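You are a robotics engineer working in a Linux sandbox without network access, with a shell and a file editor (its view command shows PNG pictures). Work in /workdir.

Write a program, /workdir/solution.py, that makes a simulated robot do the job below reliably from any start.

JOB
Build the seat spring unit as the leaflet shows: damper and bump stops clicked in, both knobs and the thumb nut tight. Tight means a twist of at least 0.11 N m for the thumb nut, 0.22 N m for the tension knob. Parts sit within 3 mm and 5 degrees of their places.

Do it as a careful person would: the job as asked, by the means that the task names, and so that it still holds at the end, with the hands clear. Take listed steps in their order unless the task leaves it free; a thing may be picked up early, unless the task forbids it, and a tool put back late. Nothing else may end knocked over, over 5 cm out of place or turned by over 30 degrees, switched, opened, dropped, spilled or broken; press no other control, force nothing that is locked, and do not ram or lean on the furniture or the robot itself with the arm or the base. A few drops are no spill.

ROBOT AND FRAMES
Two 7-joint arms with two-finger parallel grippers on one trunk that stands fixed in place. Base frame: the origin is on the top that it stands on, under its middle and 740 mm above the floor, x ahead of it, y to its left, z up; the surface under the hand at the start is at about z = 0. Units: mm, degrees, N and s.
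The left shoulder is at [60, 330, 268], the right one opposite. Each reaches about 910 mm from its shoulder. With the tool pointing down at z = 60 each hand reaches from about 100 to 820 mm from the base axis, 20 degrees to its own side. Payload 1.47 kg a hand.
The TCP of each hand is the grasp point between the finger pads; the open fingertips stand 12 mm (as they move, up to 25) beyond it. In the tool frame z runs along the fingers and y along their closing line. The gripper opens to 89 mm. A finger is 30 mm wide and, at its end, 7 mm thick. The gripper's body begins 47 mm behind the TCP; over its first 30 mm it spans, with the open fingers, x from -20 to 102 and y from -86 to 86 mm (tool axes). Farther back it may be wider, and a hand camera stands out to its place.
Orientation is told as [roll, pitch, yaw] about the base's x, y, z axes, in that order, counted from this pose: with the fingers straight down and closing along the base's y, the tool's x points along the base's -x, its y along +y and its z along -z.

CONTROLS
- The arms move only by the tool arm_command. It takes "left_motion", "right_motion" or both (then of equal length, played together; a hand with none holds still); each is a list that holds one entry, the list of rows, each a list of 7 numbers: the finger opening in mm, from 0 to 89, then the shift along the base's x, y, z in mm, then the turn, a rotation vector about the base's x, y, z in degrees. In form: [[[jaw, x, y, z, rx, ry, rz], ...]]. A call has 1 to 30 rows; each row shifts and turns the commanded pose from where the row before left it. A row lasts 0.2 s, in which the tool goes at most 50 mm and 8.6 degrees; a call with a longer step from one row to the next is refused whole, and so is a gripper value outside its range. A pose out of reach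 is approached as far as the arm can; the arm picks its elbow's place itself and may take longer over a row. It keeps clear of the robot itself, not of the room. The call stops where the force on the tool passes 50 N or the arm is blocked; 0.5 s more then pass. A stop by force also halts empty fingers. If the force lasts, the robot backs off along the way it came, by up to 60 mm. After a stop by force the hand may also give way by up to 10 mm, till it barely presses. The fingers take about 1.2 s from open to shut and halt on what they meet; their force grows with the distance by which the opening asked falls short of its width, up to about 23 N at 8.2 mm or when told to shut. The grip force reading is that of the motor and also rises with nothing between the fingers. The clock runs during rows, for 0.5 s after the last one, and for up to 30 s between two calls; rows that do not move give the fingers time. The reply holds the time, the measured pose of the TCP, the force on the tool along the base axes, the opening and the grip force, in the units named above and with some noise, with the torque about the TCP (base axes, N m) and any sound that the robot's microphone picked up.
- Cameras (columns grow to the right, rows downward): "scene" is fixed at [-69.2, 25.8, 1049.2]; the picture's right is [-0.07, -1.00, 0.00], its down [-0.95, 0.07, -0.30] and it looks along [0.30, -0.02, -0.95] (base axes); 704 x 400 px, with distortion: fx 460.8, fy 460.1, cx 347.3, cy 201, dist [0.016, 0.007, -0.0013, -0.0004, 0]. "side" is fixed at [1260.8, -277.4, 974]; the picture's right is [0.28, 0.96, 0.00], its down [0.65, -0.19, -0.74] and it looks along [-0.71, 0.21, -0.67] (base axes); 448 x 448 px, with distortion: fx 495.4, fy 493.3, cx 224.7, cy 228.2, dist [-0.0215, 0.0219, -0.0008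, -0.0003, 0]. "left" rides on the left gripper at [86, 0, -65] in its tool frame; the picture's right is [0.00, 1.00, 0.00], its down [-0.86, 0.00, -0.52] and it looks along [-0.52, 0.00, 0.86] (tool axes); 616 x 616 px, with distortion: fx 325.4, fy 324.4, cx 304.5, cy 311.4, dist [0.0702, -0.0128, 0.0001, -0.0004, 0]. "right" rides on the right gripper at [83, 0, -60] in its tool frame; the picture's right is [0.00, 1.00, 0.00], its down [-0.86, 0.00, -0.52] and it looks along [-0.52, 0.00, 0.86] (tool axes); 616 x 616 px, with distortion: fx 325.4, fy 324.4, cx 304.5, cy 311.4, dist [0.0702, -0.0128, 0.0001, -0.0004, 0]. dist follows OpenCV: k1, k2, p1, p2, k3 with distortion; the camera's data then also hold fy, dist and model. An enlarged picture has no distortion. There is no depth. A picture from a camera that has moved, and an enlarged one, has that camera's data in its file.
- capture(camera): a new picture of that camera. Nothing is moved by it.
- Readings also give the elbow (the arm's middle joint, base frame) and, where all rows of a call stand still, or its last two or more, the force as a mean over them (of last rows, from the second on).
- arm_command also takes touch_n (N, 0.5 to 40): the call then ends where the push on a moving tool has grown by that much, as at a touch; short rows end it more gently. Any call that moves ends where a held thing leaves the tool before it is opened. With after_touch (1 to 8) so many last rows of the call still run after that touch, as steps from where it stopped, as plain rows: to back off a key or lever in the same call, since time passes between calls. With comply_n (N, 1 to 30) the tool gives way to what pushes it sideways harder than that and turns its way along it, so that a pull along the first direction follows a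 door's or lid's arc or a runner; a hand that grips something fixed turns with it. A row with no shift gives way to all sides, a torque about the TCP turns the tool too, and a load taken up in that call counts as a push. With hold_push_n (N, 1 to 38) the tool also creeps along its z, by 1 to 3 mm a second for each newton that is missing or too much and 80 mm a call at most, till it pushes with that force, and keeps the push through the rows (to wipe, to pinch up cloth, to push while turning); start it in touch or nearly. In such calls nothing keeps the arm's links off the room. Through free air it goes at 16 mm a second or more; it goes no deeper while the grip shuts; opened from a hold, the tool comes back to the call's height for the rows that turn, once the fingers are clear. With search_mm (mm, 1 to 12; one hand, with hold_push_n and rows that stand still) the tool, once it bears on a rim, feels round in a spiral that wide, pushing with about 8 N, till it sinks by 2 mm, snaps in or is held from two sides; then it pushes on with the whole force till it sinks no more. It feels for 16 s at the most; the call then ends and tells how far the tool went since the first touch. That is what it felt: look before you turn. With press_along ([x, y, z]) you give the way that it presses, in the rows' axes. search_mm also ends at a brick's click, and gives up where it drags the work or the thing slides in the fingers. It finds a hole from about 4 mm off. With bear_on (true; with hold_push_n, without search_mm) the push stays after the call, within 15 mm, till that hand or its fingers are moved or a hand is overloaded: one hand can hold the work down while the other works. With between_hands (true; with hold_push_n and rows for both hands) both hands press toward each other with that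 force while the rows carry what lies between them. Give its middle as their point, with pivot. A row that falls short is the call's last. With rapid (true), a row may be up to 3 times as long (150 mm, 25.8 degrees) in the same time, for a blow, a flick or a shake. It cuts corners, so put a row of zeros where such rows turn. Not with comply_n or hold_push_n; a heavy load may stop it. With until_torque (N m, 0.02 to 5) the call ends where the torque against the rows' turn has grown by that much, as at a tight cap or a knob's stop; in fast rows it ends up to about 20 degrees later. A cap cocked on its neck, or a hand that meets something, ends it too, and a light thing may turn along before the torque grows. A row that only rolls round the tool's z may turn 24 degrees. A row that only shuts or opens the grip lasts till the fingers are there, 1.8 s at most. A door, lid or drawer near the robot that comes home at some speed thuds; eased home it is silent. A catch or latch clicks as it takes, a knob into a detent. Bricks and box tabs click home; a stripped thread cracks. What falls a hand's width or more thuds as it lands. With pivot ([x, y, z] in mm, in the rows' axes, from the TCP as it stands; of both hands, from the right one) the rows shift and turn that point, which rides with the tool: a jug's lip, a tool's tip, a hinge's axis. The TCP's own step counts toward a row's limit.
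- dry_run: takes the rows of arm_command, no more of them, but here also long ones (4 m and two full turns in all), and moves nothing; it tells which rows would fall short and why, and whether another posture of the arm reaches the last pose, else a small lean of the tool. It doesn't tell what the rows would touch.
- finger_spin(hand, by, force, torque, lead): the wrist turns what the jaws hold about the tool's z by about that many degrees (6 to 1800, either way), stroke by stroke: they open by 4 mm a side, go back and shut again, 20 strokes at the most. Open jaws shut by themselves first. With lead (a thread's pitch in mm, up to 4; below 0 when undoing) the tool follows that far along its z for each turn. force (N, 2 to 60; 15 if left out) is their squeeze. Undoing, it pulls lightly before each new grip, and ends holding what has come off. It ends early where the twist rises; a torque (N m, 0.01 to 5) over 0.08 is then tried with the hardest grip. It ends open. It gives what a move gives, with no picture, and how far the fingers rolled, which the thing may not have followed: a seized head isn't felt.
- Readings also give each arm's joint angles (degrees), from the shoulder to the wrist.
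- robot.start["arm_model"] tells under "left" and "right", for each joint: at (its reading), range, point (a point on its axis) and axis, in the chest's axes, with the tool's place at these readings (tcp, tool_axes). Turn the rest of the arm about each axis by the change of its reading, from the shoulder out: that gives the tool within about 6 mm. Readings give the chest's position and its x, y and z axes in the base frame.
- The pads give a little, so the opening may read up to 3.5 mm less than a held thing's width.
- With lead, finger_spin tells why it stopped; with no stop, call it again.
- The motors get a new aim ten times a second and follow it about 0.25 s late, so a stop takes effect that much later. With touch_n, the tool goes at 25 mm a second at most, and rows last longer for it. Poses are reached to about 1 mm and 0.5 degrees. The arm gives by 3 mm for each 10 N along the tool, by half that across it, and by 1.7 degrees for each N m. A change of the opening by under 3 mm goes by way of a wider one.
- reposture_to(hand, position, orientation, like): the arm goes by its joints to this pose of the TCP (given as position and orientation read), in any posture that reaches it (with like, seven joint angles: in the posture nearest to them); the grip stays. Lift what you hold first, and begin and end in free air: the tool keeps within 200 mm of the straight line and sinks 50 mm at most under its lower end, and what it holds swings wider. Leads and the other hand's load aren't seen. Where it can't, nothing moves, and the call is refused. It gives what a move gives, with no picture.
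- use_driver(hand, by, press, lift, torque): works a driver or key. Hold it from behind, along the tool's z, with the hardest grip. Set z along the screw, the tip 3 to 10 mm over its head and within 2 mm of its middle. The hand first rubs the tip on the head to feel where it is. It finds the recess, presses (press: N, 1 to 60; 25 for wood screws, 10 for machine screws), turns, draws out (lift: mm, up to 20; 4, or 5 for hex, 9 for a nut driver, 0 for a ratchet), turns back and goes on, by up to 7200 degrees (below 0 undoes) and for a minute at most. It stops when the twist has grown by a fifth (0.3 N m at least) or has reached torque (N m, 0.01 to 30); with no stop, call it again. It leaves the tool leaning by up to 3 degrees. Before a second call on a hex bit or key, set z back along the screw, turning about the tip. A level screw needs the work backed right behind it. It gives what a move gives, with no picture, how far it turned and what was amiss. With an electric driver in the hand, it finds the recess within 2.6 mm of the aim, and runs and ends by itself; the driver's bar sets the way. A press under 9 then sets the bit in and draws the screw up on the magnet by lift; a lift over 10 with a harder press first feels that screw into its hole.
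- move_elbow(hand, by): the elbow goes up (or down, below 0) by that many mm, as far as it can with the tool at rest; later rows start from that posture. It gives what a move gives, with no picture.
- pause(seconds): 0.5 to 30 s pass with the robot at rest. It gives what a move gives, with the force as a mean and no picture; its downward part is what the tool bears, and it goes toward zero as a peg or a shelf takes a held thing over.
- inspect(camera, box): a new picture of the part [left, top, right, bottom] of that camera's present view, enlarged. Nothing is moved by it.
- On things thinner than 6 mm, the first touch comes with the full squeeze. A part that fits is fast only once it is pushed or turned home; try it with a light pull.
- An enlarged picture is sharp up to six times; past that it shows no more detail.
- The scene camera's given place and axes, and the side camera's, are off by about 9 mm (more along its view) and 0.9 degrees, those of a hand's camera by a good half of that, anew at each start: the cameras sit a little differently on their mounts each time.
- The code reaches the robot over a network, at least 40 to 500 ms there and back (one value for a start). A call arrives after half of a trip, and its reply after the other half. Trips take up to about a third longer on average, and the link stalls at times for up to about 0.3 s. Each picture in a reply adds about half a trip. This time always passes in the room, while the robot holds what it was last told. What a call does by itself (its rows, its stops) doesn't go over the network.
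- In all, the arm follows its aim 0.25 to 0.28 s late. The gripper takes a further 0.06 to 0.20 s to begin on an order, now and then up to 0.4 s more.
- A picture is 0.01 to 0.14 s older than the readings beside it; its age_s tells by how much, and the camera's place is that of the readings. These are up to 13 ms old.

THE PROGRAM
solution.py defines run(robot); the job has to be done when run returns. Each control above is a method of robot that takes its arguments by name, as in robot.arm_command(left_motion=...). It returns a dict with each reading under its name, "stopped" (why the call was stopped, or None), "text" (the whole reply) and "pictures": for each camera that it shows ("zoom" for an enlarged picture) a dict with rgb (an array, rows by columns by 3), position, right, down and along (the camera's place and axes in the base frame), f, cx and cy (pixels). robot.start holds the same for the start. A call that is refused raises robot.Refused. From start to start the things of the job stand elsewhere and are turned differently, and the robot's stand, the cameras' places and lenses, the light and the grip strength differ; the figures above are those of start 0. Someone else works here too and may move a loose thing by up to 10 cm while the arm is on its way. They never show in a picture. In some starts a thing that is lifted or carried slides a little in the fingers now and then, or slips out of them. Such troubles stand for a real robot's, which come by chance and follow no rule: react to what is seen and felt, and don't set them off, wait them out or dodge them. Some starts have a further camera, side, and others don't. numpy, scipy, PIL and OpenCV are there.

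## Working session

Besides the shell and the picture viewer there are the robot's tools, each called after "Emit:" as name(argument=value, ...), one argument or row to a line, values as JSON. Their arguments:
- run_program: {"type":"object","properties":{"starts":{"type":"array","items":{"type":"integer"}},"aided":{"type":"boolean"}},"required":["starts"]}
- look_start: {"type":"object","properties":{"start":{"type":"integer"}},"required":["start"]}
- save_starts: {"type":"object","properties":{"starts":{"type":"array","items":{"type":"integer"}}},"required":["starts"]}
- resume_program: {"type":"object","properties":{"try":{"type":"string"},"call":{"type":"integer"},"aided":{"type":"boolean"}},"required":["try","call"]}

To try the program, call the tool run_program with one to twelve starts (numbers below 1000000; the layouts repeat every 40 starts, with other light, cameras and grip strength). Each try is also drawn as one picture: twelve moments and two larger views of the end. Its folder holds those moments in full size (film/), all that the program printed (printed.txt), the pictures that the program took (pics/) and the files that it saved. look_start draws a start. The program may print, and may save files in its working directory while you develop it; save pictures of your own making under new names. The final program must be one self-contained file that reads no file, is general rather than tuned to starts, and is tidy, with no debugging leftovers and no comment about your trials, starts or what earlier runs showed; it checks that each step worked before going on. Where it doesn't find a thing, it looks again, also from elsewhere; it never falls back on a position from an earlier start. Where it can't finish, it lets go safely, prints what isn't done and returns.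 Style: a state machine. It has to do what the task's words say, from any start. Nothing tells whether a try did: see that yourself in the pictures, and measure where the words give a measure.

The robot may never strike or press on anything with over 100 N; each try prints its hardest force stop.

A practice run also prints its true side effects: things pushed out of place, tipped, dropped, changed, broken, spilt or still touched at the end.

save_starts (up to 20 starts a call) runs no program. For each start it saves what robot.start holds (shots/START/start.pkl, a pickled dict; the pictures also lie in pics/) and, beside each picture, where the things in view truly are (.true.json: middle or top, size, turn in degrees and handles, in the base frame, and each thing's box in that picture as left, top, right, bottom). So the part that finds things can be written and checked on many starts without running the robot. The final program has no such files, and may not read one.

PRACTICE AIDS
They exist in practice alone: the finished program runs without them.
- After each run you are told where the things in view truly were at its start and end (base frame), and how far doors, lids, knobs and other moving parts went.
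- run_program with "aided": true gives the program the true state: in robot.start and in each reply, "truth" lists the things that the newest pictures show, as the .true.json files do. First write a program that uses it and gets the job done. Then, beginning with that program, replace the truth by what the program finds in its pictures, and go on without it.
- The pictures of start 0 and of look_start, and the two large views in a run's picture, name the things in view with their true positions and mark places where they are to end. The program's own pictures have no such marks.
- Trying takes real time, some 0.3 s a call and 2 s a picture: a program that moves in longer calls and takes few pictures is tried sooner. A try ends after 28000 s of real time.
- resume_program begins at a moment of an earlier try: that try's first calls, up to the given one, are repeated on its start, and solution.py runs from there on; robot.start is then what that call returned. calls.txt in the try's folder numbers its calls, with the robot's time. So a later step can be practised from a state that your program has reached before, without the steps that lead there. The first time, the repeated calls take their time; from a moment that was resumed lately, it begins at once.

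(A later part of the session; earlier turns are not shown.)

```bash
cd /workdir; python3 - <<'E'
import json,glob,pickle,collections
import numpy as np
for s in range(40):
    st=pickle.load(open(f'shots/{s}/start.pkl','rb'))
    am=st['arm_model']
    print(s,st['chest position'],np.round(st['chest axes'][0],2),am['left']['point'][0],am['right']['point'][0],st['left_position'],st['left_orientation'],st['right_position'],st['right_orientation'],st['pictures']['scene']['position'],st['pictures']['scene']['f'],st['pictures']['left']['f'],st['pictures']['left']['rgb'].shape)
E
```

```text
0 [0.0, 0.1, 268.0] [ 1. -0.  0.] [60.0, 330.0, 0.0] [60.0, -330.0, 0.0] [428.0, 176.0, 307.3] [0.0, 0.0, 0.0] [424.8, -183.7, 272.0] [0.0, 0.0, 0.0] [ -69.2   25.8 1049.2] 460.8 325.4 (616, 616, 3)
1 [-0.3, -0.0, 268.0] [ 1. -0.  0.] [60.0, 330.0, 0.0] [60.0, -330.0, 0.0] [387.7, 55.0, 336.5] [0.0, 0.0, 0.0] [429.2, -348.5, 254.7] [0.0, 0.0, 0.0] [  10.1    8.6 1069.5] 483.4 325.4 (616, 616, 3)
2 [0.2, 0.0, 268.0] [ 1. -0.  0.] [60.0, 330.0, 0.0] [60.0, -330.0, 0.0] [421.3, 191.1, 291.8] [0.0, 0.0, 0.0] [427.7, -177.2, 266.8] [0.0, 0.0, 0.0] [  -1.6  -96.9 1116.2] 530.2 325.4 (616, 616, 3)
3 [0.1, -0.2, 267.9] [ 1. -0.  0.] [60.0, 330.0, 0.0] [60.0, -330.0, 0.0] [396.6, 466.1, 292.9] [0.0, 0.0, 0.0] [461.6, 30.1, 342.8] [0.0, 0.0, 0.0] [ 110.7  -46.  1046.3] 382.5 325.4 (616, 616, 3)
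4 [0.1, -0.0, 268.0] [ 1. -0.  0.] [60.0, 330.0, 0.0] [60.0, -330.0, 0.0] [407.6, 218.9, 291.3] [0.0, -0.1, 0.0] [384.5, -74.1, 314.9] [0.0, 0.0, 0.0] [ 530.9 -216.1 1436. ] 460.9 325.4 (616, 616, 3)
5 [0.1, 0.1, 268.1] [1. 0. 0.] [60.0, 330.0, 0.0] [60.0, -330.0, 0.0] [415.1, 204.9, 263.0] [0.0, 0.0, 0.0] [376.5, -107.5, 305.5] [0.0, 0.0, 0.0] [ -55.9   79.6 1014.7] 522.9 325.4 (616, 616, 3)
6 [-0.0, -0.1, 268.0] [ 1. -0.  0.] [60.0, 330.0, 0.0] [60.0, -330.0, 0.0] [439.1, 267.8, 342.7] [0.0, 0.0, 0.0] [433.1, -162.9, 301.5] [0.0, 0.0, 0.0] [ -61.3  169.6 1044.6] 516.1 325.4 (616, 616, 3)
7 [-0.0, -0.2, 267.9] [ 1. -0.  0.] [60.0, 330.0, 0.0] [60.0, -330.0, 0.0] [418.0, 198.8, 293.6] [0.0, 0.0, 0.0] [447.7, -235.5, 244.7] [0.0, 0.0, -0.1] [ 660.1  229.  1042.2] 425.1 325.4 (616, 616, 3)
8 [-0.1, 0.0, 267.9] [ 1. -0.  0.] [60.0, 330.0, 0.0] [60.0, -330.0, 0.0] [376.8, 267.6, 341.5] [0.0, -0.1, 0.0] [384.4, -74.3, 329.7] [0.0, 0.0, 0.0] [ 723.1 -127.9 1050.6] 379.5 325.4 (616, 616, 3)
9 [0.0, 0.0, 268.1] [ 1. -0.  0.] [60.0, 330.0, 0.0] [60.0, -330.0, 0.0] [499.1, -6.6, 264.1] [0.0, 0.0, 0.0] [68.1, -730.4, 350.7] [0.0, 0.0, 0.0] [  75.7 -114.8 1032.7] 337.1 325.4 (616, 616, 3)
10 [0.1, 0.1, 267.9] [ 1. -0.  0.] [60.0, 330.0, 0.0] [60.0, -330.0, 0.0] [385.2, 70.5, 326.9] [0.0, 0.0, 0.0] [473.0, -454.9, 337.4] [0.0, 0.0, 0.0] [  28.    -9.7 1154.4] 395.4 325.4 (616, 616, 3)
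11 [0.0, -0.0, 268.0] [1. 0. 0.] [60.0, 330.0, 0.0] [60.0, -330.0, 0.0] [456.4, -78.4, 275.4] [0.0, 0.0, 0.1] [397.0, -502.9, 326.7] [0.0, 0.0, 0.0] [ 425.8 -362.7 1143.4] 371.6 325.4 (616, 616, 3)
12 [-0.2, -0.0, 267.9] [ 1. -0.  0.] [60.0, 330.0, 0.0] [60.0, -330.0, 0.0] [417.4, 199.4, 275.8] [0.0, 0.0, -0.1] [363.8, -145.0, 325.2] [0.0, 0.0, 0.0] [ 263.   348.9 1041.1] 433.5 325.4 (616, 616, 3)
13 [0.0, 0.1, 267.8] [ 1. -0.  0.] [60.0, 330.0, 0.0] [60.0, -330.0, 0.0] [442.0, 276.9, 266.0] [0.0, 0.0, 0.0] [376.9, -106.0, 336.3] [0.0, 0.0, 0.0] [-90.1   2.9 777.7] 258.1 325.4 (616, 616, 3)
14 [-0.1, 0.2, 268.0] [ 1. -0.  0.] [60.0, 330.0, 0.0] [60.0, -330.0, 0.0] [407.2, 219.9, 322.3] [0.0, 0.0, 0.0] [442.7, -134.9, 281.1] [0.0, 0.0, 0.0] [-8.2400e+01 -1.0000e-01  1.0581e+03] 530.2 325.4 (616, 616, 3)
15 [0.0, -0.1, 268.0] [ 1. -0.  0.] [60.0, 330.0, 0.0] [60.0, -330.0, 0.0] [417.0, 200.8, 268.2] [0.0, 0.0, 0.0] [366.9, -136.8, 335.4] [0.0, 0.0, 0.0] [   5.6 -104.9 1125.4] 454.3 325.4 (616, 616, 3)
16 [0.1, 0.1, 268.1] [ 1. -0.  0.] [60.0, 330.0, 0.0] [60.0, -330.0, 0.0] [368.8, 131.9, 339.2] [0.0, 0.0, 0.0] [413.7, -207.1, 307.9] [0.0, -0.1, -0.1] [  56.  -220.9 1057.4] 505.5 325.4 (616, 616, 3)
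17 [-0.1, 0.2, 267.9] [ 1. -0.  0.] [60.0, 330.0, 0.0] [60.0, -330.0, 0.0] [405.2, 223.6, 255.7] [0.0, 0.0, 0.0] [388.9, -44.7, 286.1] [0.0, 0.0, 0.0] [ 500.2  304.7 1437.1] 471.9 325.4 (616, 616, 3)
18 [-0.2, -0.0, 267.9] [1. 0. 0.] [60.0, 330.0, 0.0] [60.0, -330.0, 0.0] [462.8, 8.7, 332.4] [0.0, 0.0, 0.0] [403.8, -316.7, 297.9] [0.0, 0.0, 0.0] [ -35.6 -477.  1371.7] 530.2 325.4 (616, 616, 3)
19 [-0.0, -0.0, 268.0] [1. 0. 0.] [60.0, 330.0, 0.0] [60.0, -330.0, 0.0] [459.1, -58.9, 258.9] [0.0, 0.0, 0.0] [365.7, -419.7, 338.5] [0.0, 0.0, 0.0] [ 302.1 -260.1 1110.8] 353.8 325.4 (616, 616, 3)
20 [-0.3, 0.1, 267.8] [ 1. -0.  0.] [60.0, 330.0, 0.0] [60.0, -330.0, 0.0] [448.2, 115.7, 259.0] [0.0, 0.0, 0.0] [408.6, -217.4, 282.6] [0.0, 0.0, 0.0] [ -43.1  -51.7 1156.8] 530.2 325.4 (616, 616, 3)
21 [-0.1, -0.1, 268.0] [ 1. -0.  0.] [60.0, 330.0, 0.0] [60.0, -330.0, 0.0] [407.5, 219.3, 310.8] [0.0, 0.0, 0.0] [378.8, -99.3, 288.9] [0.0, 0.0, 0.0] [  68.6  268.9 1082. ] 439.7 325.4 (616, 616, 3)
22 [-0.2, 0.2, 268.1] [ 1. -0.  0.] [60.0, 330.0, 0.0] [60.0, -330.0, 0.0] [367.6, 135.9, 327.7] [0.0, 0.0, 0.0] [359.1, -156.3, 337.4] [0.0, 0.0, 0.0] [ 792.   167.5 1022.2] 377.1 325.4 (616, 616, 3)
23 [-0.1, -0.1, 267.9] [ 1. -0.  0.] [60.0, 330.0, 0.0] [60.0, -330.0, 0.0] [447.9, 116.8, 274.2] [0.0, 0.0, 0.0] [420.3, -193.6, 269.8] [0.0, 0.0, 0.0] [ -38.2   98.1 1068.7] 530.2 325.4 (616, 616, 3)
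24 [0.1, -0.0, 267.9] [ 1. -0.  0.] [60.0, 330.0, 0.0] [60.0, -330.0, 0.0] [352.9, 169.9, 334.7] [0.0, 0.0, 0.0] [441.8, -137.4, 271.2] [0.0, 0.0, 0.0] [-133.   159.9 1439.2] 530.2 325.4 (616, 616, 3)
25 [0.1, 0.1, 267.9] [1. 0. 0.] [60.0, 330.0, 0.0] [60.0, -330.0, 0.0] [525.0, -5.2, 251.6] [0.0, 0.0, 0.0] [186.2, -710.1, 258.3] [0.0, 0.0, 0.0] [ 171.1 -248.  1126.1] 474.7 325.4 (616, 616, 3)
26 [0.0, 0.1, 268.0] [ 1. -0.  0.] [60.0, 330.0, 0.0] [60.0, -330.0, 0.0] [408.9, 216.6, 325.4] [0.0, 0.0, 0.0] [443.2, -132.9, 247.5] [0.0, 0.0, 0.0] [ -61.4  190.7 1031.2] 530.2 325.4 (616, 616, 3)
27 [-0.1, -0.1, 267.9] [ 1. -0.  0.] [60.0, 330.0, 0.0] [60.0, -330.0, 0.0] [380.9, 91.4, 345.8] [0.0, 0.0, 0.0] [352.3, -300.2, 322.7] [-0.1, -0.1, -0.1] [ -36.8  -55.1 1087.2] 530.2 325.4 (616, 616, 3)
28 [0.1, 0.0, 268.2] [ 1. -0.  0.] [60.0, 330.0, 0.0] [60.0, -330.0, 0.0] [412.9, 338.8, 264.7] [0.0, 0.0, 0.0] [385.2, -72.1, 337.6] [0.0, 0.0, 0.0] [ 736.2 -195.2 1361.8] 515.6 325.4 (616, 616, 3)
29 [0.0, 0.1, 268.1] [1. 0. 0.] [60.0, 330.0, 0.0] [60.0, -330.0, 0.0] [341.6, 312.3, 343.7] [0.0, 0.0, 0.0] [507.2, -20.6, 305.3] [0.0, 0.0, 0.0] [-190.9   75.7 1449.6] 530.2 325.4 (616, 616, 3)
30 [0.0, 0.0, 267.9] [ 1. -0.  0.] [60.0, 330.0, 0.0] [60.0, -330.0, 0.0] [442.3, 426.6, 324.3] [0.0, 0.0, 0.0] [510.6, -9.3, 325.0] [0.0, 0.0, 0.0] [  62.2  -28.9 1068.5] 530.2 325.4 (616, 616, 3)
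31 [-0.1, -0.1, 268.0] [ 1. -0.  0.] [60.0, 330.0, 0.0] [60.0, -330.0, 0.0] [361.8, 149.9, 313.0] [0.0, 0.0, 0.0] [360.4, -152.9, 325.2] [0.0, 0.0, 0.0] [ 165.6  -32.7 1465.1] 530.2 325.4 (616, 616, 3)
32 [0.1, 0.0, 268.1] [ 1. -0.  0.] [60.0, 330.0, 0.0] [60.0, -330.0, 0.0] [344.7, 185.6, 351.5] [0.0, 0.0, 0.0] [435.3, -157.5, 262.1] [0.0, 0.0, 0.0] [ -14.8  -88.  1088.7] 460.5 325.4 (616, 616, 3)
33 [-0.1, -0.1, 267.9] [ 1. -0.  0.] [60.0, 330.0, 0.0] [60.0, -330.0, 0.0] [388.9, 44.3, 297.9] [0.0, 0.0, 0.0] [378.7, -265.6, 325.9] [0.0, 0.0, 0.0] [ -56.2  -93.3 1068.6] 487.7 325.4 (616, 616, 3)
34 [0.0, -0.1, 268.0] [1. 0. 0.] [60.0, 330.0, 0.0] [60.0, -330.0, 0.0] [389.7, 39.9, 283.9] [0.0, 0.0, 0.0] [113.6, -726.9, 313.7] [0.0, 0.0, 0.0] [  77.4 -420.2 1122.4] 465.4 325.4 (616, 616, 3)
35 [0.1, -0.1, 268.0] [ 1. -0.  0.] [60.0, 330.0, 0.0] [60.0, -330.0, 0.0] [491.4, 326.7, 249.1] [0.0, 0.0, 0.0] [388.9, -46.7, 329.6] [0.0, 0.0, 0.0] [ -23.6   56.4 1023.3] 484.6 325.4 (616, 616, 3)
36 [-0.1, 0.1, 268.0] [ 1. -0.  0.] [60.0, 330.0, 0.0] [60.0, -330.0, 0.0] [435.6, 247.1, 243.9] [0.0, 0.0, 0.0] [444.7, -128.4, 257.4] [0.0, 0.0, 0.0] [  34.    42.8 1068.6] 530.2 325.4 (616, 616, 3)
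37 [-0.1, -0.0, 267.9] [ 1. -0.  0.] [60.0, 330.0, 0.0] [60.0, -330.0, 0.0] [445.9, 124.5, 263.5] [0.0, 0.0, 0.0] [386.5, -254.7, 324.7] [0.0, 0.0, 0.0] [   3.5 -121.6 1084.4] 530.2 325.4 (616, 616, 3)
38 [-0.1, 0.1, 267.7] [1. 0. 0.] [60.0, 330.0, 0.0] [60.0, -330.0, 0.0] [367.2, 135.8, 319.2] [0.0, 0.0, 0.0] [356.8, -161.4, 345.1] [0.0, 0.0, 0.0] [-87.5 -10.7 780.7] 267.4 325.4 (616, 616, 3)
39 [0.2, -0.0, 267.9] [ 1. -0.  0.] [60.0, 330.0, 0.0] [60.0, -330.0, 0.0] [377.6, 104.0, 339.9] [0.0, 0.0, -0.1] [413.6, -207.5, 275.2] [0.0, 0.0, 0.0] [ 794.5  267.6 1042.7] 332.6 325.4 (616, 616, 3)
```

```bash
cd /workdir; cat > solution.py <<'E'
import numpy as np
def run(robot):
    s=robot.start
    r=robot.inspect(camera='right',box=[290,270,616,596])
    print(r['text'])
    print({k:(v if k!='rgb' else v.shape) for k,v in r['pictures']['zoom'].items()})
    # move the right arm aside, left looks at the leaflet
    r=robot.arm_command(right_motion=[[[89,0,-40,0,0,0,0]]*4])
    print(r['text']); print(r.keys(), r['pictures'].keys())
    rows=[[89,-20,-14,0,0,-3.0,0]]*8
    r=robot.arm_command(left_motion=[rows])
    print(r['text'])
    r=robot.capture(camera='left')
    for b in ([100,150,300,350],[250,150,450,350],[100,300,300,500],[250,300,450,500],[400,150,600,350],[400,300,600,500]):
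        r=robot.inspect(camera='left',box=b)
    r=robot.inspect(camera='scene',box=[240,0,440,130])
E
```

```text
(no output)
```

Emit:
run_program(
  starts=[0],
  aided=true,
)

```text
start 0: the program ran to its end; ended at 6 s after 11 calls; force stops 0; side effects: none; picture: runs/003_start0/film.png
truly, at the start (base frame, mm): spring unit base middle [302.0, 52.0, 64.0], turned 90.0 degrees; seat bracket middle [134.0, -19.0, 22.0], turned 83.0 degrees; rubber buffer middle [505.0, -249.0, 6.0], turned 134.0 degrees; spring cup middle [200.0, 239.0, 10.0], turned 157.0 degrees; coil spring middle [428.0, 201.0, 36.0], turned 98.0 degrees; guide bush middle [268.0, -121.0, 14.0], turned 3.0 degrees; spring cup middle [489.0, 364.0, 10.0], turned 79.0 degrees; coil spring middle [433.0, 13.0, 36.0], turned -11.0 degrees; guide bush middle [239.0, -263.0, 14.0], turned 116.0 degrees; damper middle [396.0, -355.0, 55.0], turned -90.0 degrees; thumb nut middle [584.0, -281.0, 9.0], turned -35.0 degrees; bump stop middle [330.0, -134.0, 24.0], turned 73.0 degrees; tension knob middle [418.0, -449.0, 12.0], turned -94.0 degrees; bump stop middle [524.0, -290.0, 12.0], turned 25.0 degrees; tension knob middle [269.0, -382.0, 12.0], turned -65.0 degrees; parts rack middle [370.0, -300.0, 9.0], turned -90.0 degrees
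truly, at the end (base frame, mm): spring unit base middle [302.0, 52.0, 64.0], turned 90.0 degrees; seat bracket middle [134.0, -19.0, 22.0], turned 83.0 degrees; rubber buffer middle [505.0, -249.0, 6.0], turned 134.0 degrees; spring cup middle [200.0, 239.0, 10.0], turned 157.0 degrees; coil spring middle [428.0, 201.0, 36.0], turned 98.0 degrees; guide bush middle [268.0, -121.0, 14.0], turned 3.0 degrees; spring cup middle [489.0, 364.0, 10.0], turned 79.0 degrees; coil spring middle [433.0, 13.0, 36.0], turned -11.0 degrees; guide bush middle [239.0, -263.0, 14.0], turned 116.0 degrees; damper middle [396.0, -355.0, 55.0], turned -90.0 degrees; thumb nut middle [584.0, -281.0, 9.0], turned -35.0 degrees; bump stop middle [330.0, -134.0, 24.0], turned 73.0 degrees; tension knob middle [418.0, -449.0, 12.0], turned -94.0 degrees; bump stop middle [524.0, -290.0, 12.0], turned 25.0 degrees; tension knob middle [269.0, -382.0, 12.0], turned -65.0 degrees; parts rack middle [370.0, -300.0, 9.0], turned -90.0 degrees
1.96 times; it has an f, cx and cy of its own
{'position': array([ 342. , -184.2,  331.9]), 'right': array([-0.0015,  1.    , -0.0014]), 'down': array([0.8559, 0.002 , 0.5171]), 'along': array([ 5.171e-01, -4.000e-04, -8.559e-01]), 'f': 636.2, 'cx': 31.7, 'cy': 81.0, 'age_s': 0.045, 'rgb': (616, 616, 3)}
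clock: 2.3
left_position: [428.0, 176.0, 307.2]
left_orientation: [0.0, 0.0, 0.0]
left_ft_force: [0.9, 0.6, 0.0]
left_torque: [-0.01, 0.0, -0.01]
left_width: 88.7
left_finger_force: 0.0
left_joint angles: [39.5, -16.1, -14.6, 120.0, -4.2, 75.7, -153.6]
left_elbow: [44.9, 363.0, 564.3]
right_position: [424.4, -343.2, 272.9]
right_orientation: [0.0, 0.0, 0.0]
right_ft_force: [-0.3, 0.2, -0.5]
right_torque: [-0.01, 0.0, 0.01]
right_width: 89.0
right_finger_force: 0.0
right_joint angles: [67.2, -42.5, -52.9, 128.9, -33.0, 81.6, -151.7]
right_elbow: [30.3, -504.7, 504.7]
right joints allow a turn about the tool's z of: [360.0, -60.0]
chest position: [0.0, 0.1, 268.0]
chest axes: [[1.0, 0.0, 0.0], [0.0, 1.0, 0.0], [0.0, 0.0, 1.0]]
dict_keys(['stopped', 'text', 'clock', 'left_position', 'left_orientation', 'left_ft_force', 'left_torque', 'left_width', 'left_finger_force', 'left_joint angles', 'left_elbow', 'right_position', 'right_orientation', 'right_ft_force', 'right_torque', 'right_width', 'right_finger_force', 'right_joint angles', 'right_elbow', "right joints allow a turn about the tool's z of", 'chest position', 'chest axes', 'truth', 'pictures']) dict_keys([])
clock: 4.6
left_position: [268.4, 63.9, 306.5]
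left_orientation: [0.3, -24.0, -0.3]
left_ft_force: [0.0, -0.8, 0.2]
left_torque: [0.02, 0.0, 0.01]
left_width: 88.7
left_finger_force: 0.1
left_joint angles: [45.6, -39.7, 15.3, 142.7, -11.9, 63.8, -117.5]
left_elbow: [-54.0, 426.7, 528.4]
right_position: [424.3, -343.2, 272.9]
right_orientation: [0.0, 0.0, 0.0]
right_ft_force: [-1.4, 0.1, -0.2]
right_torque: [-0.01, -0.02, -0.03]
right_width: 89.0
right_finger_force: 0.1
right_joint angles: [67.2, -42.5, -52.9, 128.9, -33.0, 81.6, -151.7]
right_elbow: [30.3, -504.7, 504.7]
left joints allow a turn about the tool's z of: [110.0, -350.0]
chest position: [0.0, 0.1, 268.0]
chest axes: [[1.0, 0.0, 0.0], [0.0, 1.0, 0.0], [0.0, 0.0, 1.0]]
```

```bash
cd /workdir; ls -R runs/003_start0; cat runs/003_start0/calls.txt
```

```text
runs/003_start0:
calls.txt
film
film.png
pics
printed.txt
solution.py

runs/003_start0/film:
00_0s.png
01_0s.png
02_0s.png
03_5s.png
04_5s.png
05_5s.png
06_5s.png
07_5s.png
08_5s.png
09_6s.png
10_6s.png
11_6s.png

runs/003_start0/pics:
000_left.json
000_left.png
000_right.json
000_right.png
000_scene.json
000_scene.png
000_side.json
000_side.png
001_zoom.json
001_zoom.png
004_left.json
004_left.png
005_zoom.json
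005_zoom.png
006_zoom.json
006_zoom.png
008_zoom.json
008_zoom.png
009_zoom.json
009_zoom.png
010_zoom.json
010_zoom.png
011_zoom.json
011_zoom.png
012_zoom.json
012_zoom.png
1 0.1 s inspect
2 2.3 s arm_command
3 4.6 s arm_command
4 4.7 s capture
5 4.8 s inspect
6 5.0 s inspect
7 5.2 s inspect
8 5.4 s inspect
9 5.5 s inspect
10 5.7 s inspect
11 5.9 s inspect
```

View /workdir/runs/003_start0/film.png

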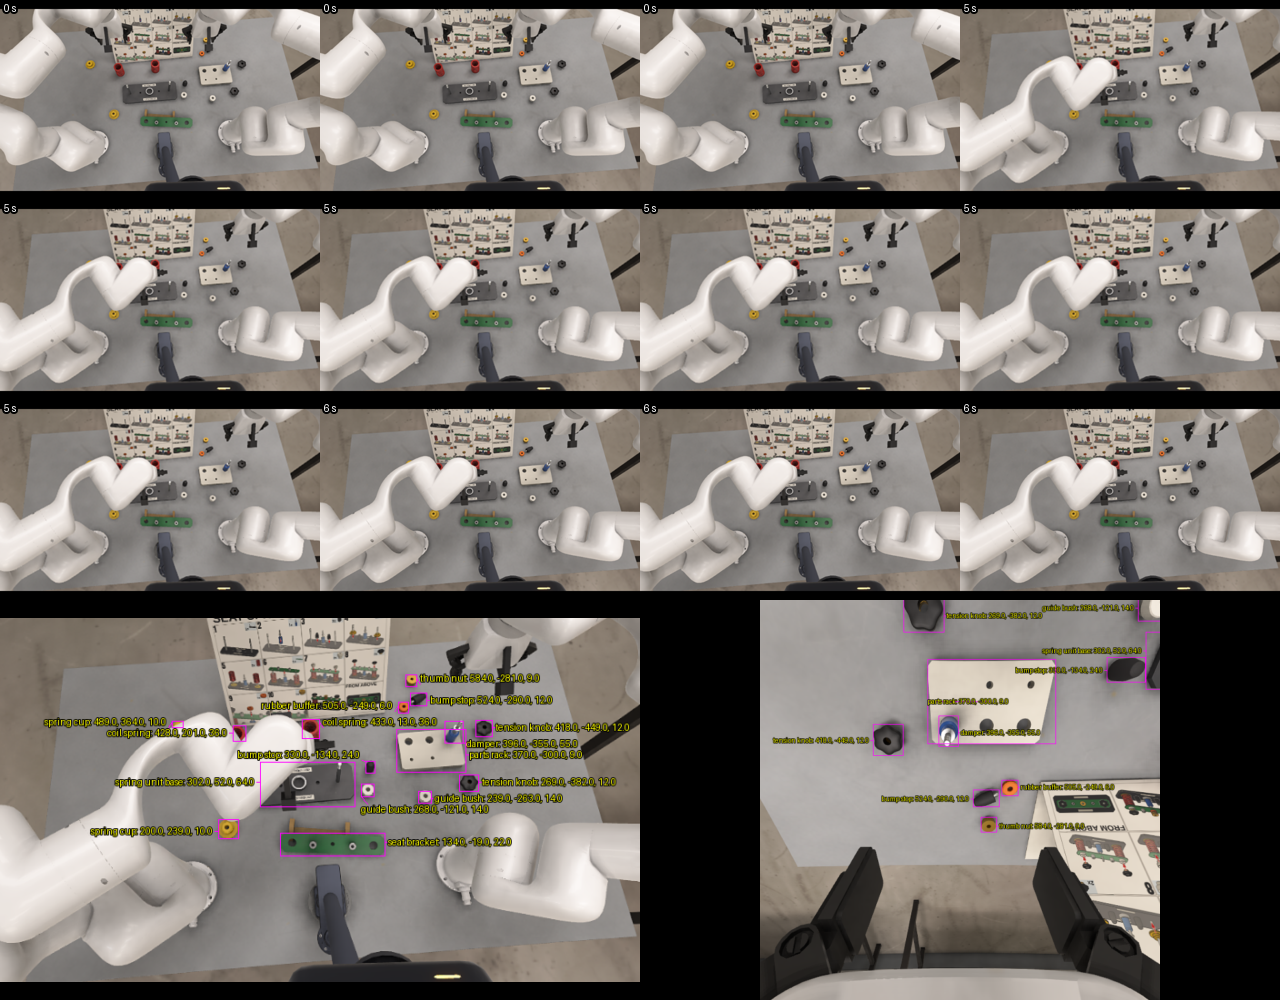

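```bash
cd /workdir; python3 - <<'E'
from PIL import Image
d='runs/003_start0/pics/'
Image.open(d+'004_left.png').rotate(180).resize((1232,1232),Image.LANCZOS).save('pics/leaf.png')
W=Image.new('RGB',(616*3,616*2))
for i,n in enumerate(['011','009','008','010','006','005']):
    W.paste(Image.open(d+n+'_zoom.png').rotate(180),((i%3)*616,(i//3)*616))
W.save('pics/leaf2.png')
E
```

```text
(no output)
```

View /workdir/pics/leaf2.png

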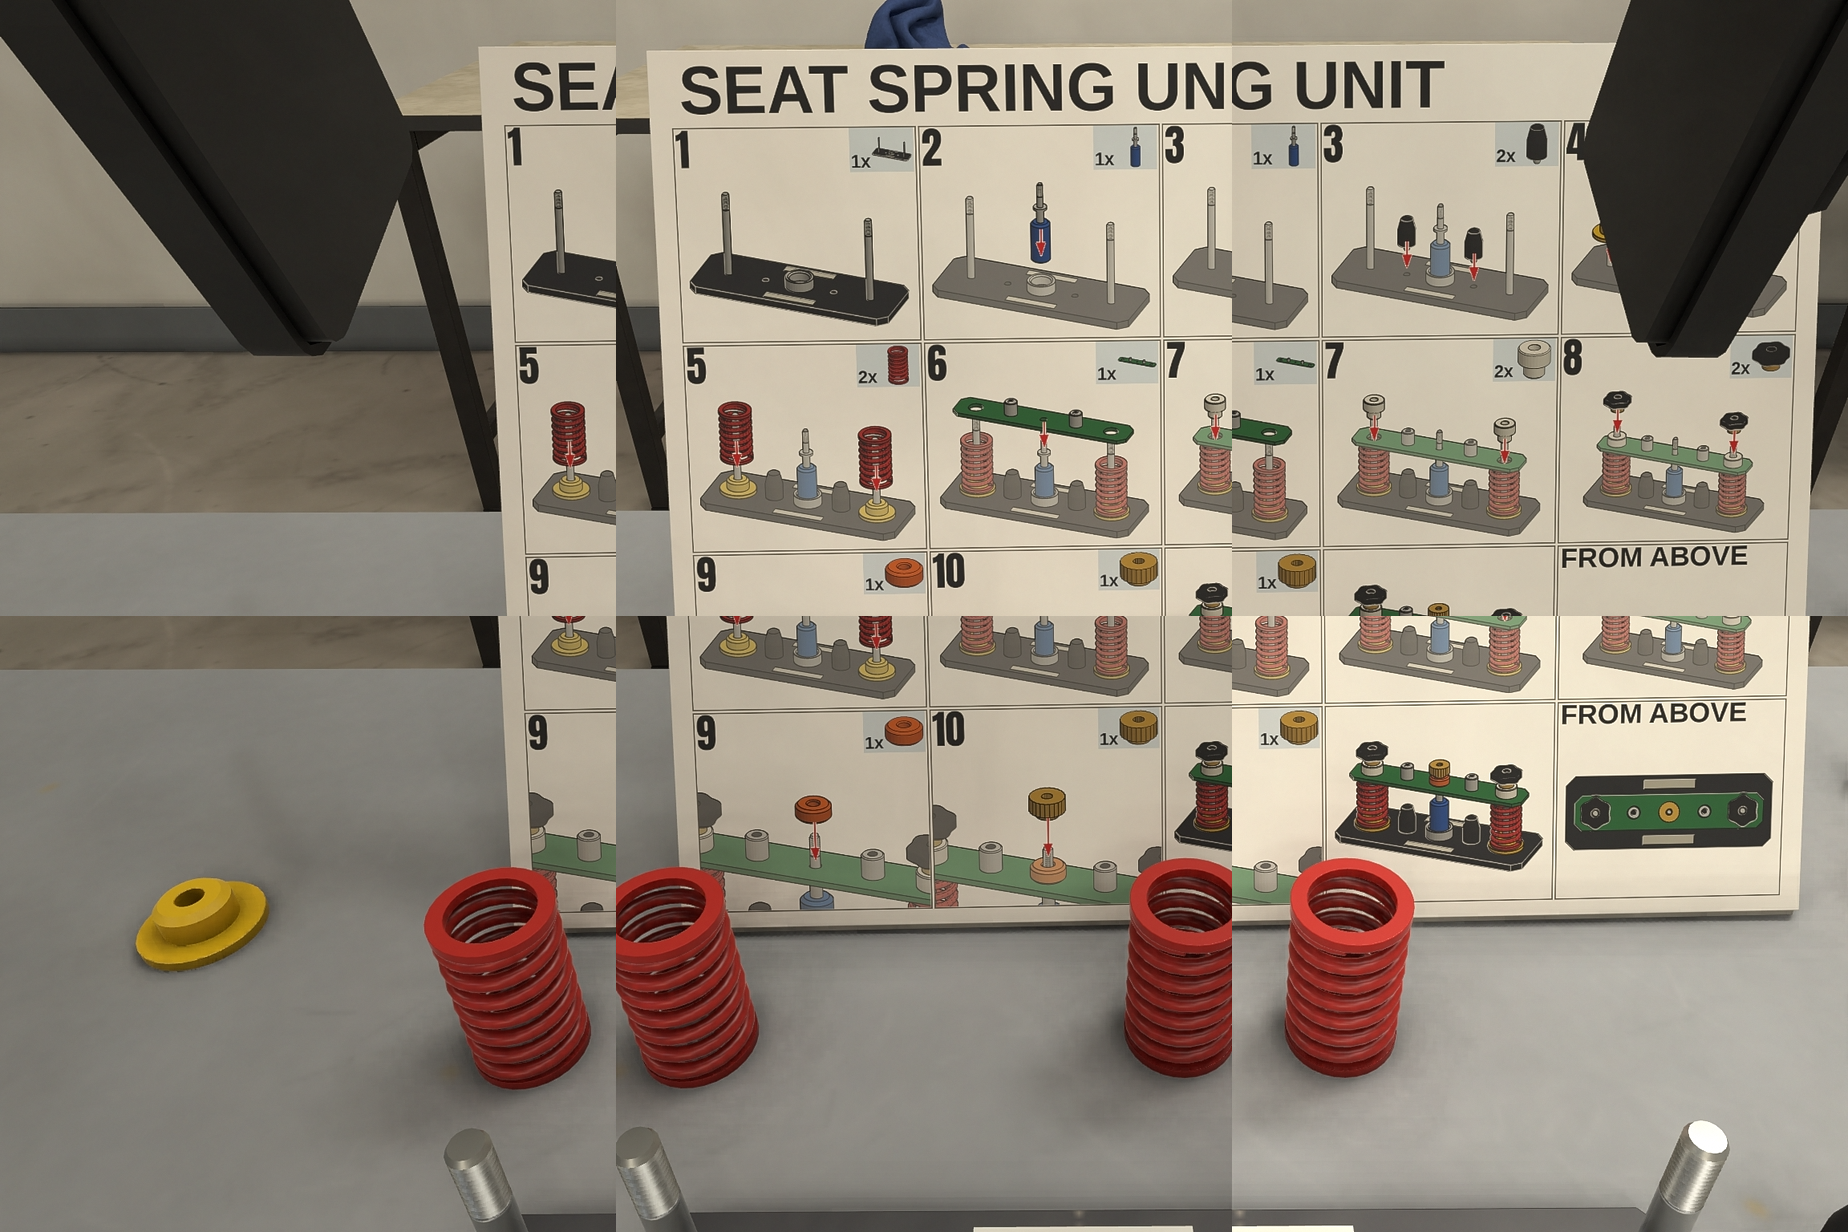

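```bash
cd /workdir; python3 - <<'E'
import json,glob,pickle,collections
import numpy as np, cv2
col={'spring unit base':(80,80,80),'seat bracket':(0,160,0),'rubber buffer':(0,120,255),'spring cup':(0,220,220),'coil spring':(0,0,220),'guide bush':(200,200,200),'damper':(255,0,0),'thumb nut':(0,140,170),'bump stop':(120,0,120),'tension knob':(0,0,0),'parts rack':(150,190,190),'leaflet':(200,150,100),'bracket rest':(50,100,150)}
W=np.full((5*300,8*230,3),255,np.uint8)
ALL={}
for s in range(40):
    T={}
    for f in glob.glob(f'shots/{s}/pics/*.true.json'):
        for t in json.load(open(f))['things']:
            T[(t['name'],tuple(t['centre']))]=t
    ALL[s]=list(T.values())
    ox,oy=(s%8)*230,(s//8)*300
    P=lambda x,y:(int(ox+15+x*0.21),int(oy+130-y*0.21))
    cv2.rectangle(W,(ox,oy),(ox+229,oy+299),(0,0,0),1); cv2.putText(W,str(s),(ox+3,oy+14),0,0.5,(0,0,0))
    for y in(330,-330): cv2.circle(W,P(60,y),13,(0,0,0),1)
    for t in T.values():
        x,y,_=t['centre']; a=np.radians(t['yaw']); L,B,_=t['size']
        if L>100:
            pts=[P(x+u*L/2*np.cos(a)-v*B/2*np.sin(a),y+u*L/2*np.sin(a)+v*B/2*np.cos(a)) for u,v in((1,1),(1,-1),(-1,-1),(-1,1))]
            cv2.polylines(W,[np.array(pts)],True,col[t['name']],2)
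        else: cv2.circle(W,P(x,y),int(L*0.13+1),col[t['name']],-1)
    b=[t for t in T.values() if t['name']=='spring unit base'][0]
    for t in T.values():
        if t['name'] in('leaflet','bracket rest'):
            d=np.array(t['centre'][:2])-b['centre'][:2]; a=np.radians(t['yaw'])
            print(s,t['name'],t['centre'],t['yaw'],b['yaw'],np.round([d@[np.cos(a),np.sin(a)],d@[-np.sin(a),np.cos(a)]]))
cv2.imwrite('pics/layouts.png',W)
pickle.dump(ALL,open('truth_all.pkl','wb'))
E
```

```text
3 leaflet [626.0, 155.0, 133.0] -85.0 -90.0 [ 16. 245.]
5 bracket rest [227.0, 146.0, 6.0] -98.0 101.0 [-112. -240.]
7 leaflet [600.0, -289.0, 133.0] 180.0 180.0 [ -0. 259.]
8 bracket rest [250.0, 50.0, 6.0] -90.0 -90.0 [  -0. -130.]
9 leaflet [642.0, -265.0, 133.0] -89.0 -90.0 [-30. 263.]
10 leaflet [628.0, -81.0, 133.0] -91.0 87.0 [  3. 232.]
11 leaflet [682.0, -72.0, 133.0] -44.0 -45.0 [ 87. 250.]
12 bracket rest [579.0, 131.0, 6.0] 167.0 180.0 [  57. -152.]
15 leaflet [589.0, 0.0, 133.0] -90.0 -90.0 [  0. 259.]
17 bracket rest [250.0, 50.0, 6.0] -90.0 -90.0 [  -0. -130.]
18 bracket rest [360.0, -316.0, 6.0] -56.0 -34.0 [  96. -178.]
19 leaflet [645.0, -22.0, 133.0] -45.0 131.0 [108. 262.]
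20 leaflet [639.0, -50.0, 133.0] -90.0 99.0 [ -9. 207.]
21 leaflet [585.0, 26.0, 133.0] -93.0 -90.0 [-39. 253.]
25 leaflet [639.0, -200.0, 133.0] -90.0 -90.0 [  0. 259.]
28 leaflet [644.0, 51.0, 133.0] -90.0 92.0 [126. 284.]
29 leaflet [600.0, 156.0, 133.0] -89.0 -89.0 [  7. 203.]
30 leaflet [603.0, 127.0, 133.0] -88.0 -90.0 [ 31. 222.]
31 bracket rest [232.0, 29.0, 6.0] -68.0 -90.0 [-129. -108.]
34 bracket rest [264.0, -77.0, 6.0] -104.0 -89.0 [ -73. -220.]
35 leaflet [639.0, 50.0, 133.0] -90.0 -90.0 [  0. 259.]
37 leaflet [639.0, -50.0, 133.0] -90.0 -90.0 [  0. 259.]
38 bracket rest [253.0, -37.0, 6.0] -90.0 89.0 [-30. -97.]
39 leaflet [547.0, -345.0, 133.0] -180.0 180.0 [  3. 265.]
```

View /workdir/pics/layouts.png

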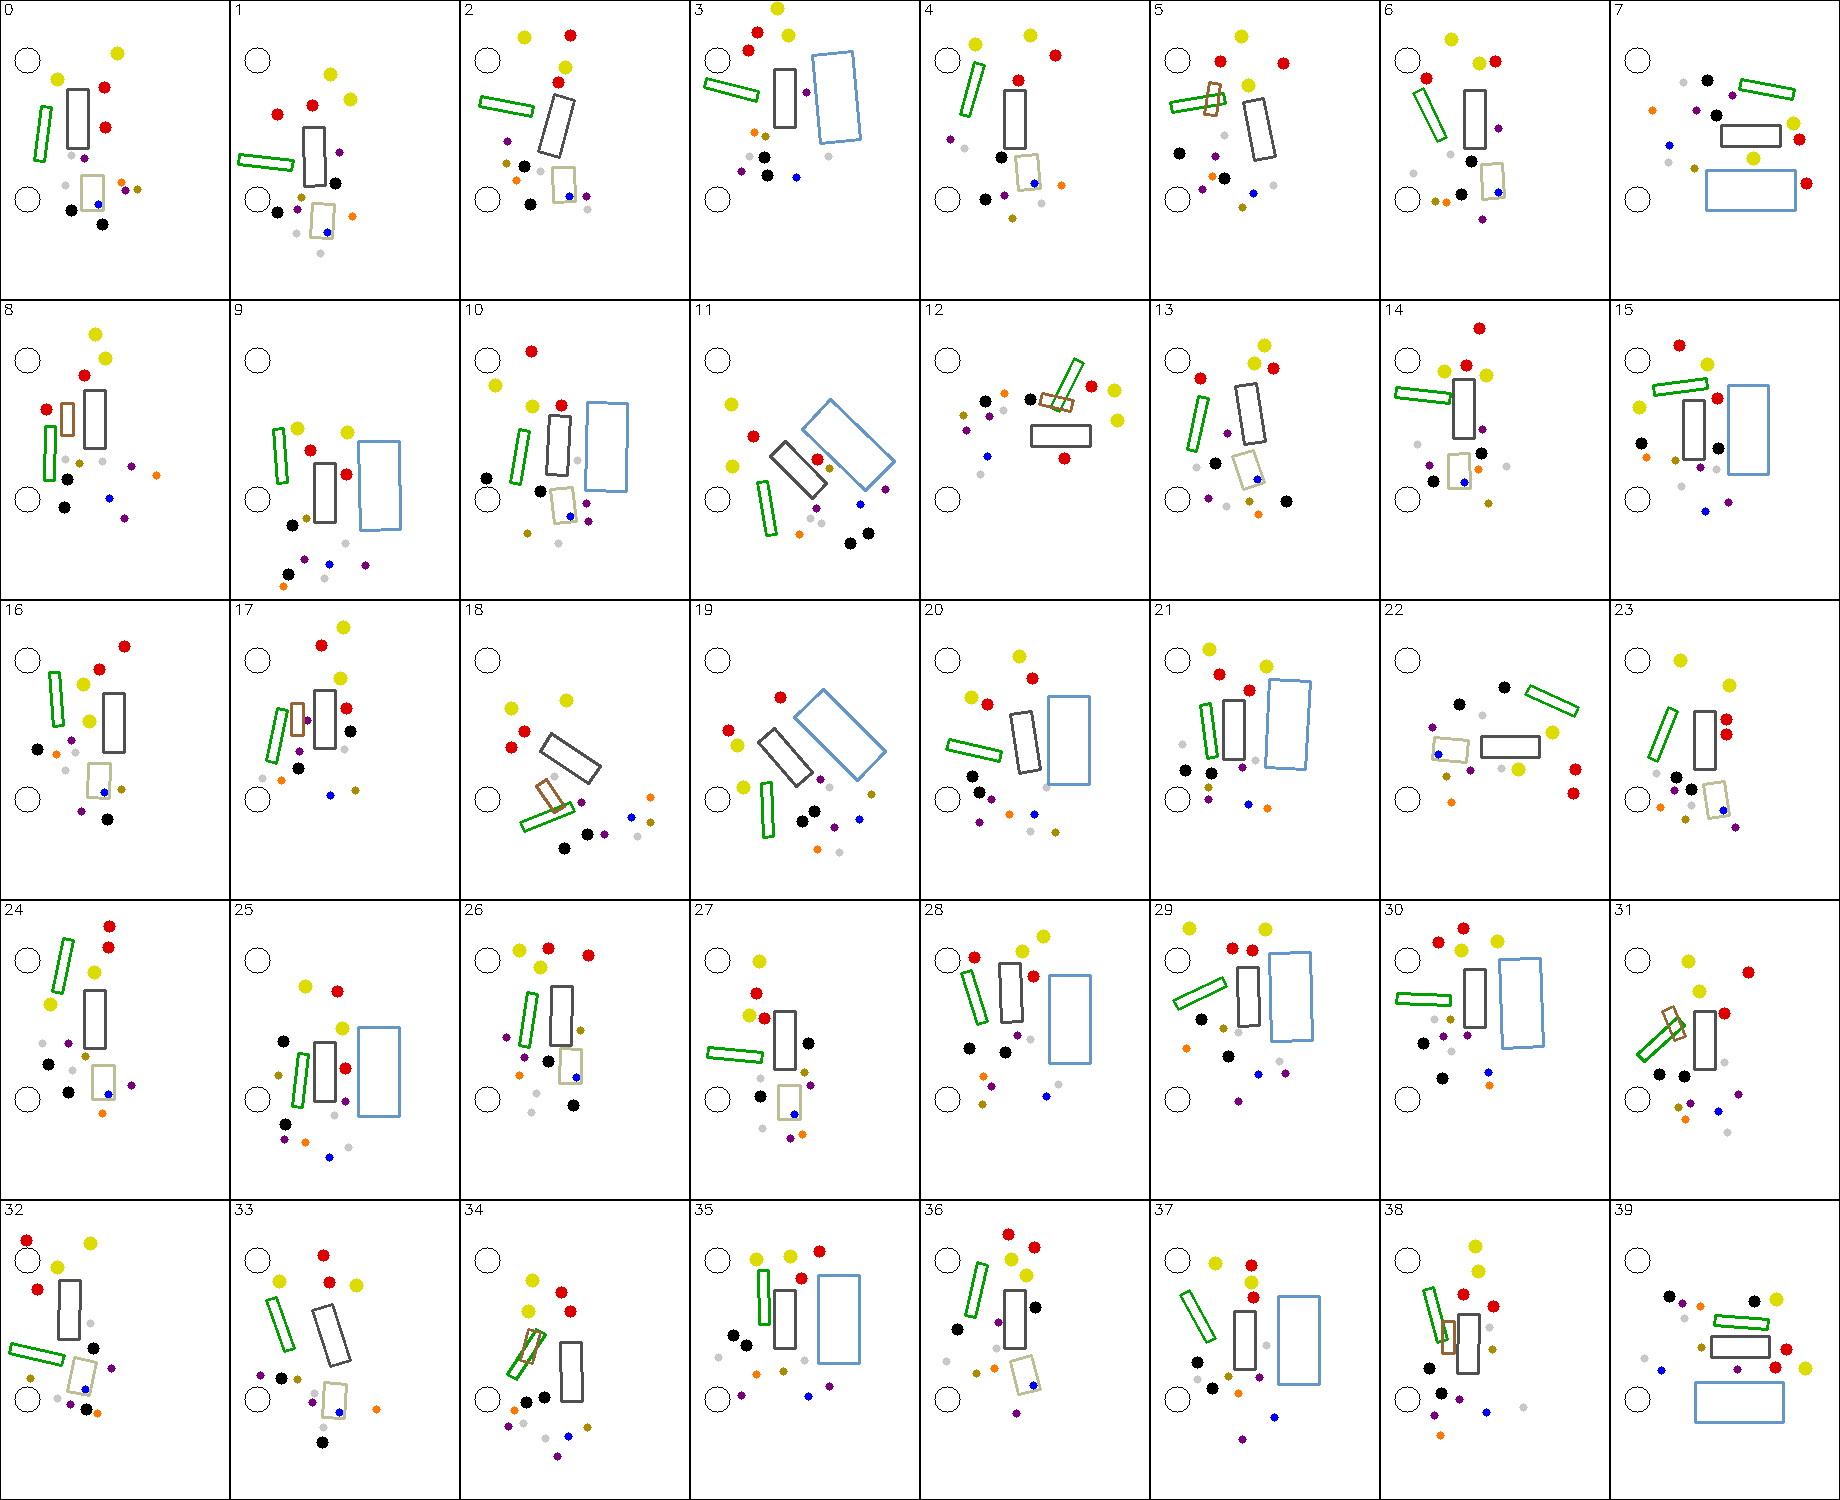

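```bash
mkdir -p /workdir/dev; cd /workdir; cat > dev/lib0.py <<'E'
import numpy as np, pickle, time
from scipy.spatial.transform import Rotation as Rot
R0=np.diag([-1.,1.,-1.])
def Rm(yaw,pitch=0,roll=0): return Rot.from_euler('xyz',[roll,pitch,yaw],degrees=True).as_matrix()@R0
class B:
    def __init__(s,robot):
        s.r=robot; s.last=robot.start; s.jaw={'left':89,'right':89}; s.log=[]
    def call(s,name,**k):
        r=getattr(s.r,name)(**k)
        if 'left_position' in r: s.last=r
        return r
    def pose(s,h):
        o=s.last[h+'_orientation']; return np.array(s.last[h+'_position']),Rm(o[2],o[1],o[0])
    def yaw(s,h):
        y=s.last[h+'_orientation'][2]; return y if y>-90 else y+360
    def go(s,h,p,yaw=None,pitch=None,jaw=None,step=45,hold=0,**k):
        p0,Ra=s.pose(h); y0=s.yaw(h); t0=s.last[h+'_orientation'][1]
        yaw=y0 if yaw is None else yaw; pitch=t0 if pitch is None else pitch
        if jaw is not None: s.jaw[h]=jaw
        p=np.array(p,float)
        n=int(max(1,np.ceil(np.linalg.norm(p-p0)/step),np.ceil(np.hypot(yaw-y0,pitch-t0)/8)))
        rows=[]
        for i in range(1,n+1):
            Rb=Rm(y0+(yaw-y0)*i/n,t0+(pitch-t0)*i/n)
            rows.append([s.jaw[h],*((p-p0)/n),*Rot.from_matrix(Rb@Ra.T).as_rotvec(degrees=True)]); Ra=Rb
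        rows+=[[s.jaw[h],0,0,0,0,0,0]]*hold
        for i in range(0,len(rows),30):
            r=s.call('arm_command',**{h+'_motion':[[[float(v) for v in x] for x in rows[i:i+30]]]},**k)
            if r['stopped']: print('STOP',r['stopped']); break
        print(h,'goal',np.round(p,1),yaw,pitch,'->',r[h+'_position'],r[h+'_orientation'],r[h+'_ft_force'],r[h+'_width'],r[h+'_finger_force'],r[h+'_joint angles'],r['clock'])
        return r
    def shot(s,h,tag,target=None,size=None):
        if target is None:
            r=s.call('capture',camera=h); p=r['pictures'][h]
        else:
            P,R=s.pose(h); c=P+R@np.array([86,0,-65] if h=='left' else [83,0,-60])
            A=R@np.array([[0,1,0],[-.856,0,-.517],[-.517,0,.856]]).T
            q=(np.array(target)-c)@A; u=304.5+325.4*q[0]/q[2]; v=311.4+325.4*q[1]/q[2]; w=max(52,325*size/q[2]/2)
            r=s.call('inspect',camera=h,box=[int(max(0,u-w)),int(max(0,v-w)),int(min(616,u+w)),int(min(616,v+w))]); p=r['pictures']['zoom']
        s.log.append(dict(tag=tag,hand=h,pic=p,read={k:v for k,v in r.items() if k!='pictures'},last={k:v for k,v in s.last.items() if k!='pictures'}))
        return r
    def view(s,h,target,yaw,pitch,dist,off=0):
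        R=Rm(yaw,pitch); a=R@np.array([-.517,0,.856])
        c=np.array(target)-dist*a
        return c-R@np.array([86,0,-65])
    def save(s): pickle.dump(s.log,open('log.pkl','wb'))
E
cat > dev/e1.py <<'E'
def run(robot):
    b=B(robot); t=time.time()
    print(robot.start['truth'][:3])
    h='right'
    b.go('left',[330,330,300])
    def look(h,name,tg,yaw,pitch,dist,size):
        p=b.view(h,tg,yaw,pitch,dist)
        b.go(h,[*b.pose(h)[0][:2],max(230,p[2])]); b.go(h,[p[0],p[1],max(230,p[2])],yaw,pitch); b.go(h,p,hold=2)
        r=b.shot(h,name); r=b.shot(h,name,tg,size)
    look(h,'damper',[396,-355,60],90,-30,260,135)
    b.shot(h,'knob',[418,-449,12],60)
    look(h,'knob',[418,-449,12],100,-35,200,60)
    look(h,'nut',[584,-281,9],60,-35,200,60)
    b.shot(h,'buffer',[505,-249,6],60); b.shot(h,'stoplying',[524,-290,12],60)
    look(h,'stoplying',[524,-290,12],115,20,200,60)
    b.shot(h,'buffer',[505,-249,6],60); b.shot(h,'nut',[584,-281,9],60)
    look(h,'bush',[268,-121,14],90,-35,230,60)
    b.shot(h,'stop',[330,-134,24],60); b.shot(h,'bush',[239,-263,14],60)
    look(h,'bracket',[134,-19,22],120,10,330,290)
    look(h,'base',[302,52,12],90,20,330,300)
    b.shot(h,'socket',[302,52,12],130)
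    b.go(h,[300,-250,300],90,0)
    h='left'
    look(h,'cup',[200,239,10],-10,15,220,70)
    look(h,'cup',[489,364,10],0,-35,200,70)
    look(h,'spring',[428,201,36],-40,-25,240,100)
    look(h,'base',[302,52,40],0,-10,330,300)
    b.shot(h,'socket',[302,52,12],130); b.shot(h,'post',[302,157,70],140); b.shot(h,'posttop',[302,157,115],50)
    b.save(); print(time.time()-t)
    print(b.log[0]['read'].keys(),b.log[1]['read'].keys())
E
cat dev/lib0.py dev/e1.py > solution.py
```

```text
(no output)
```

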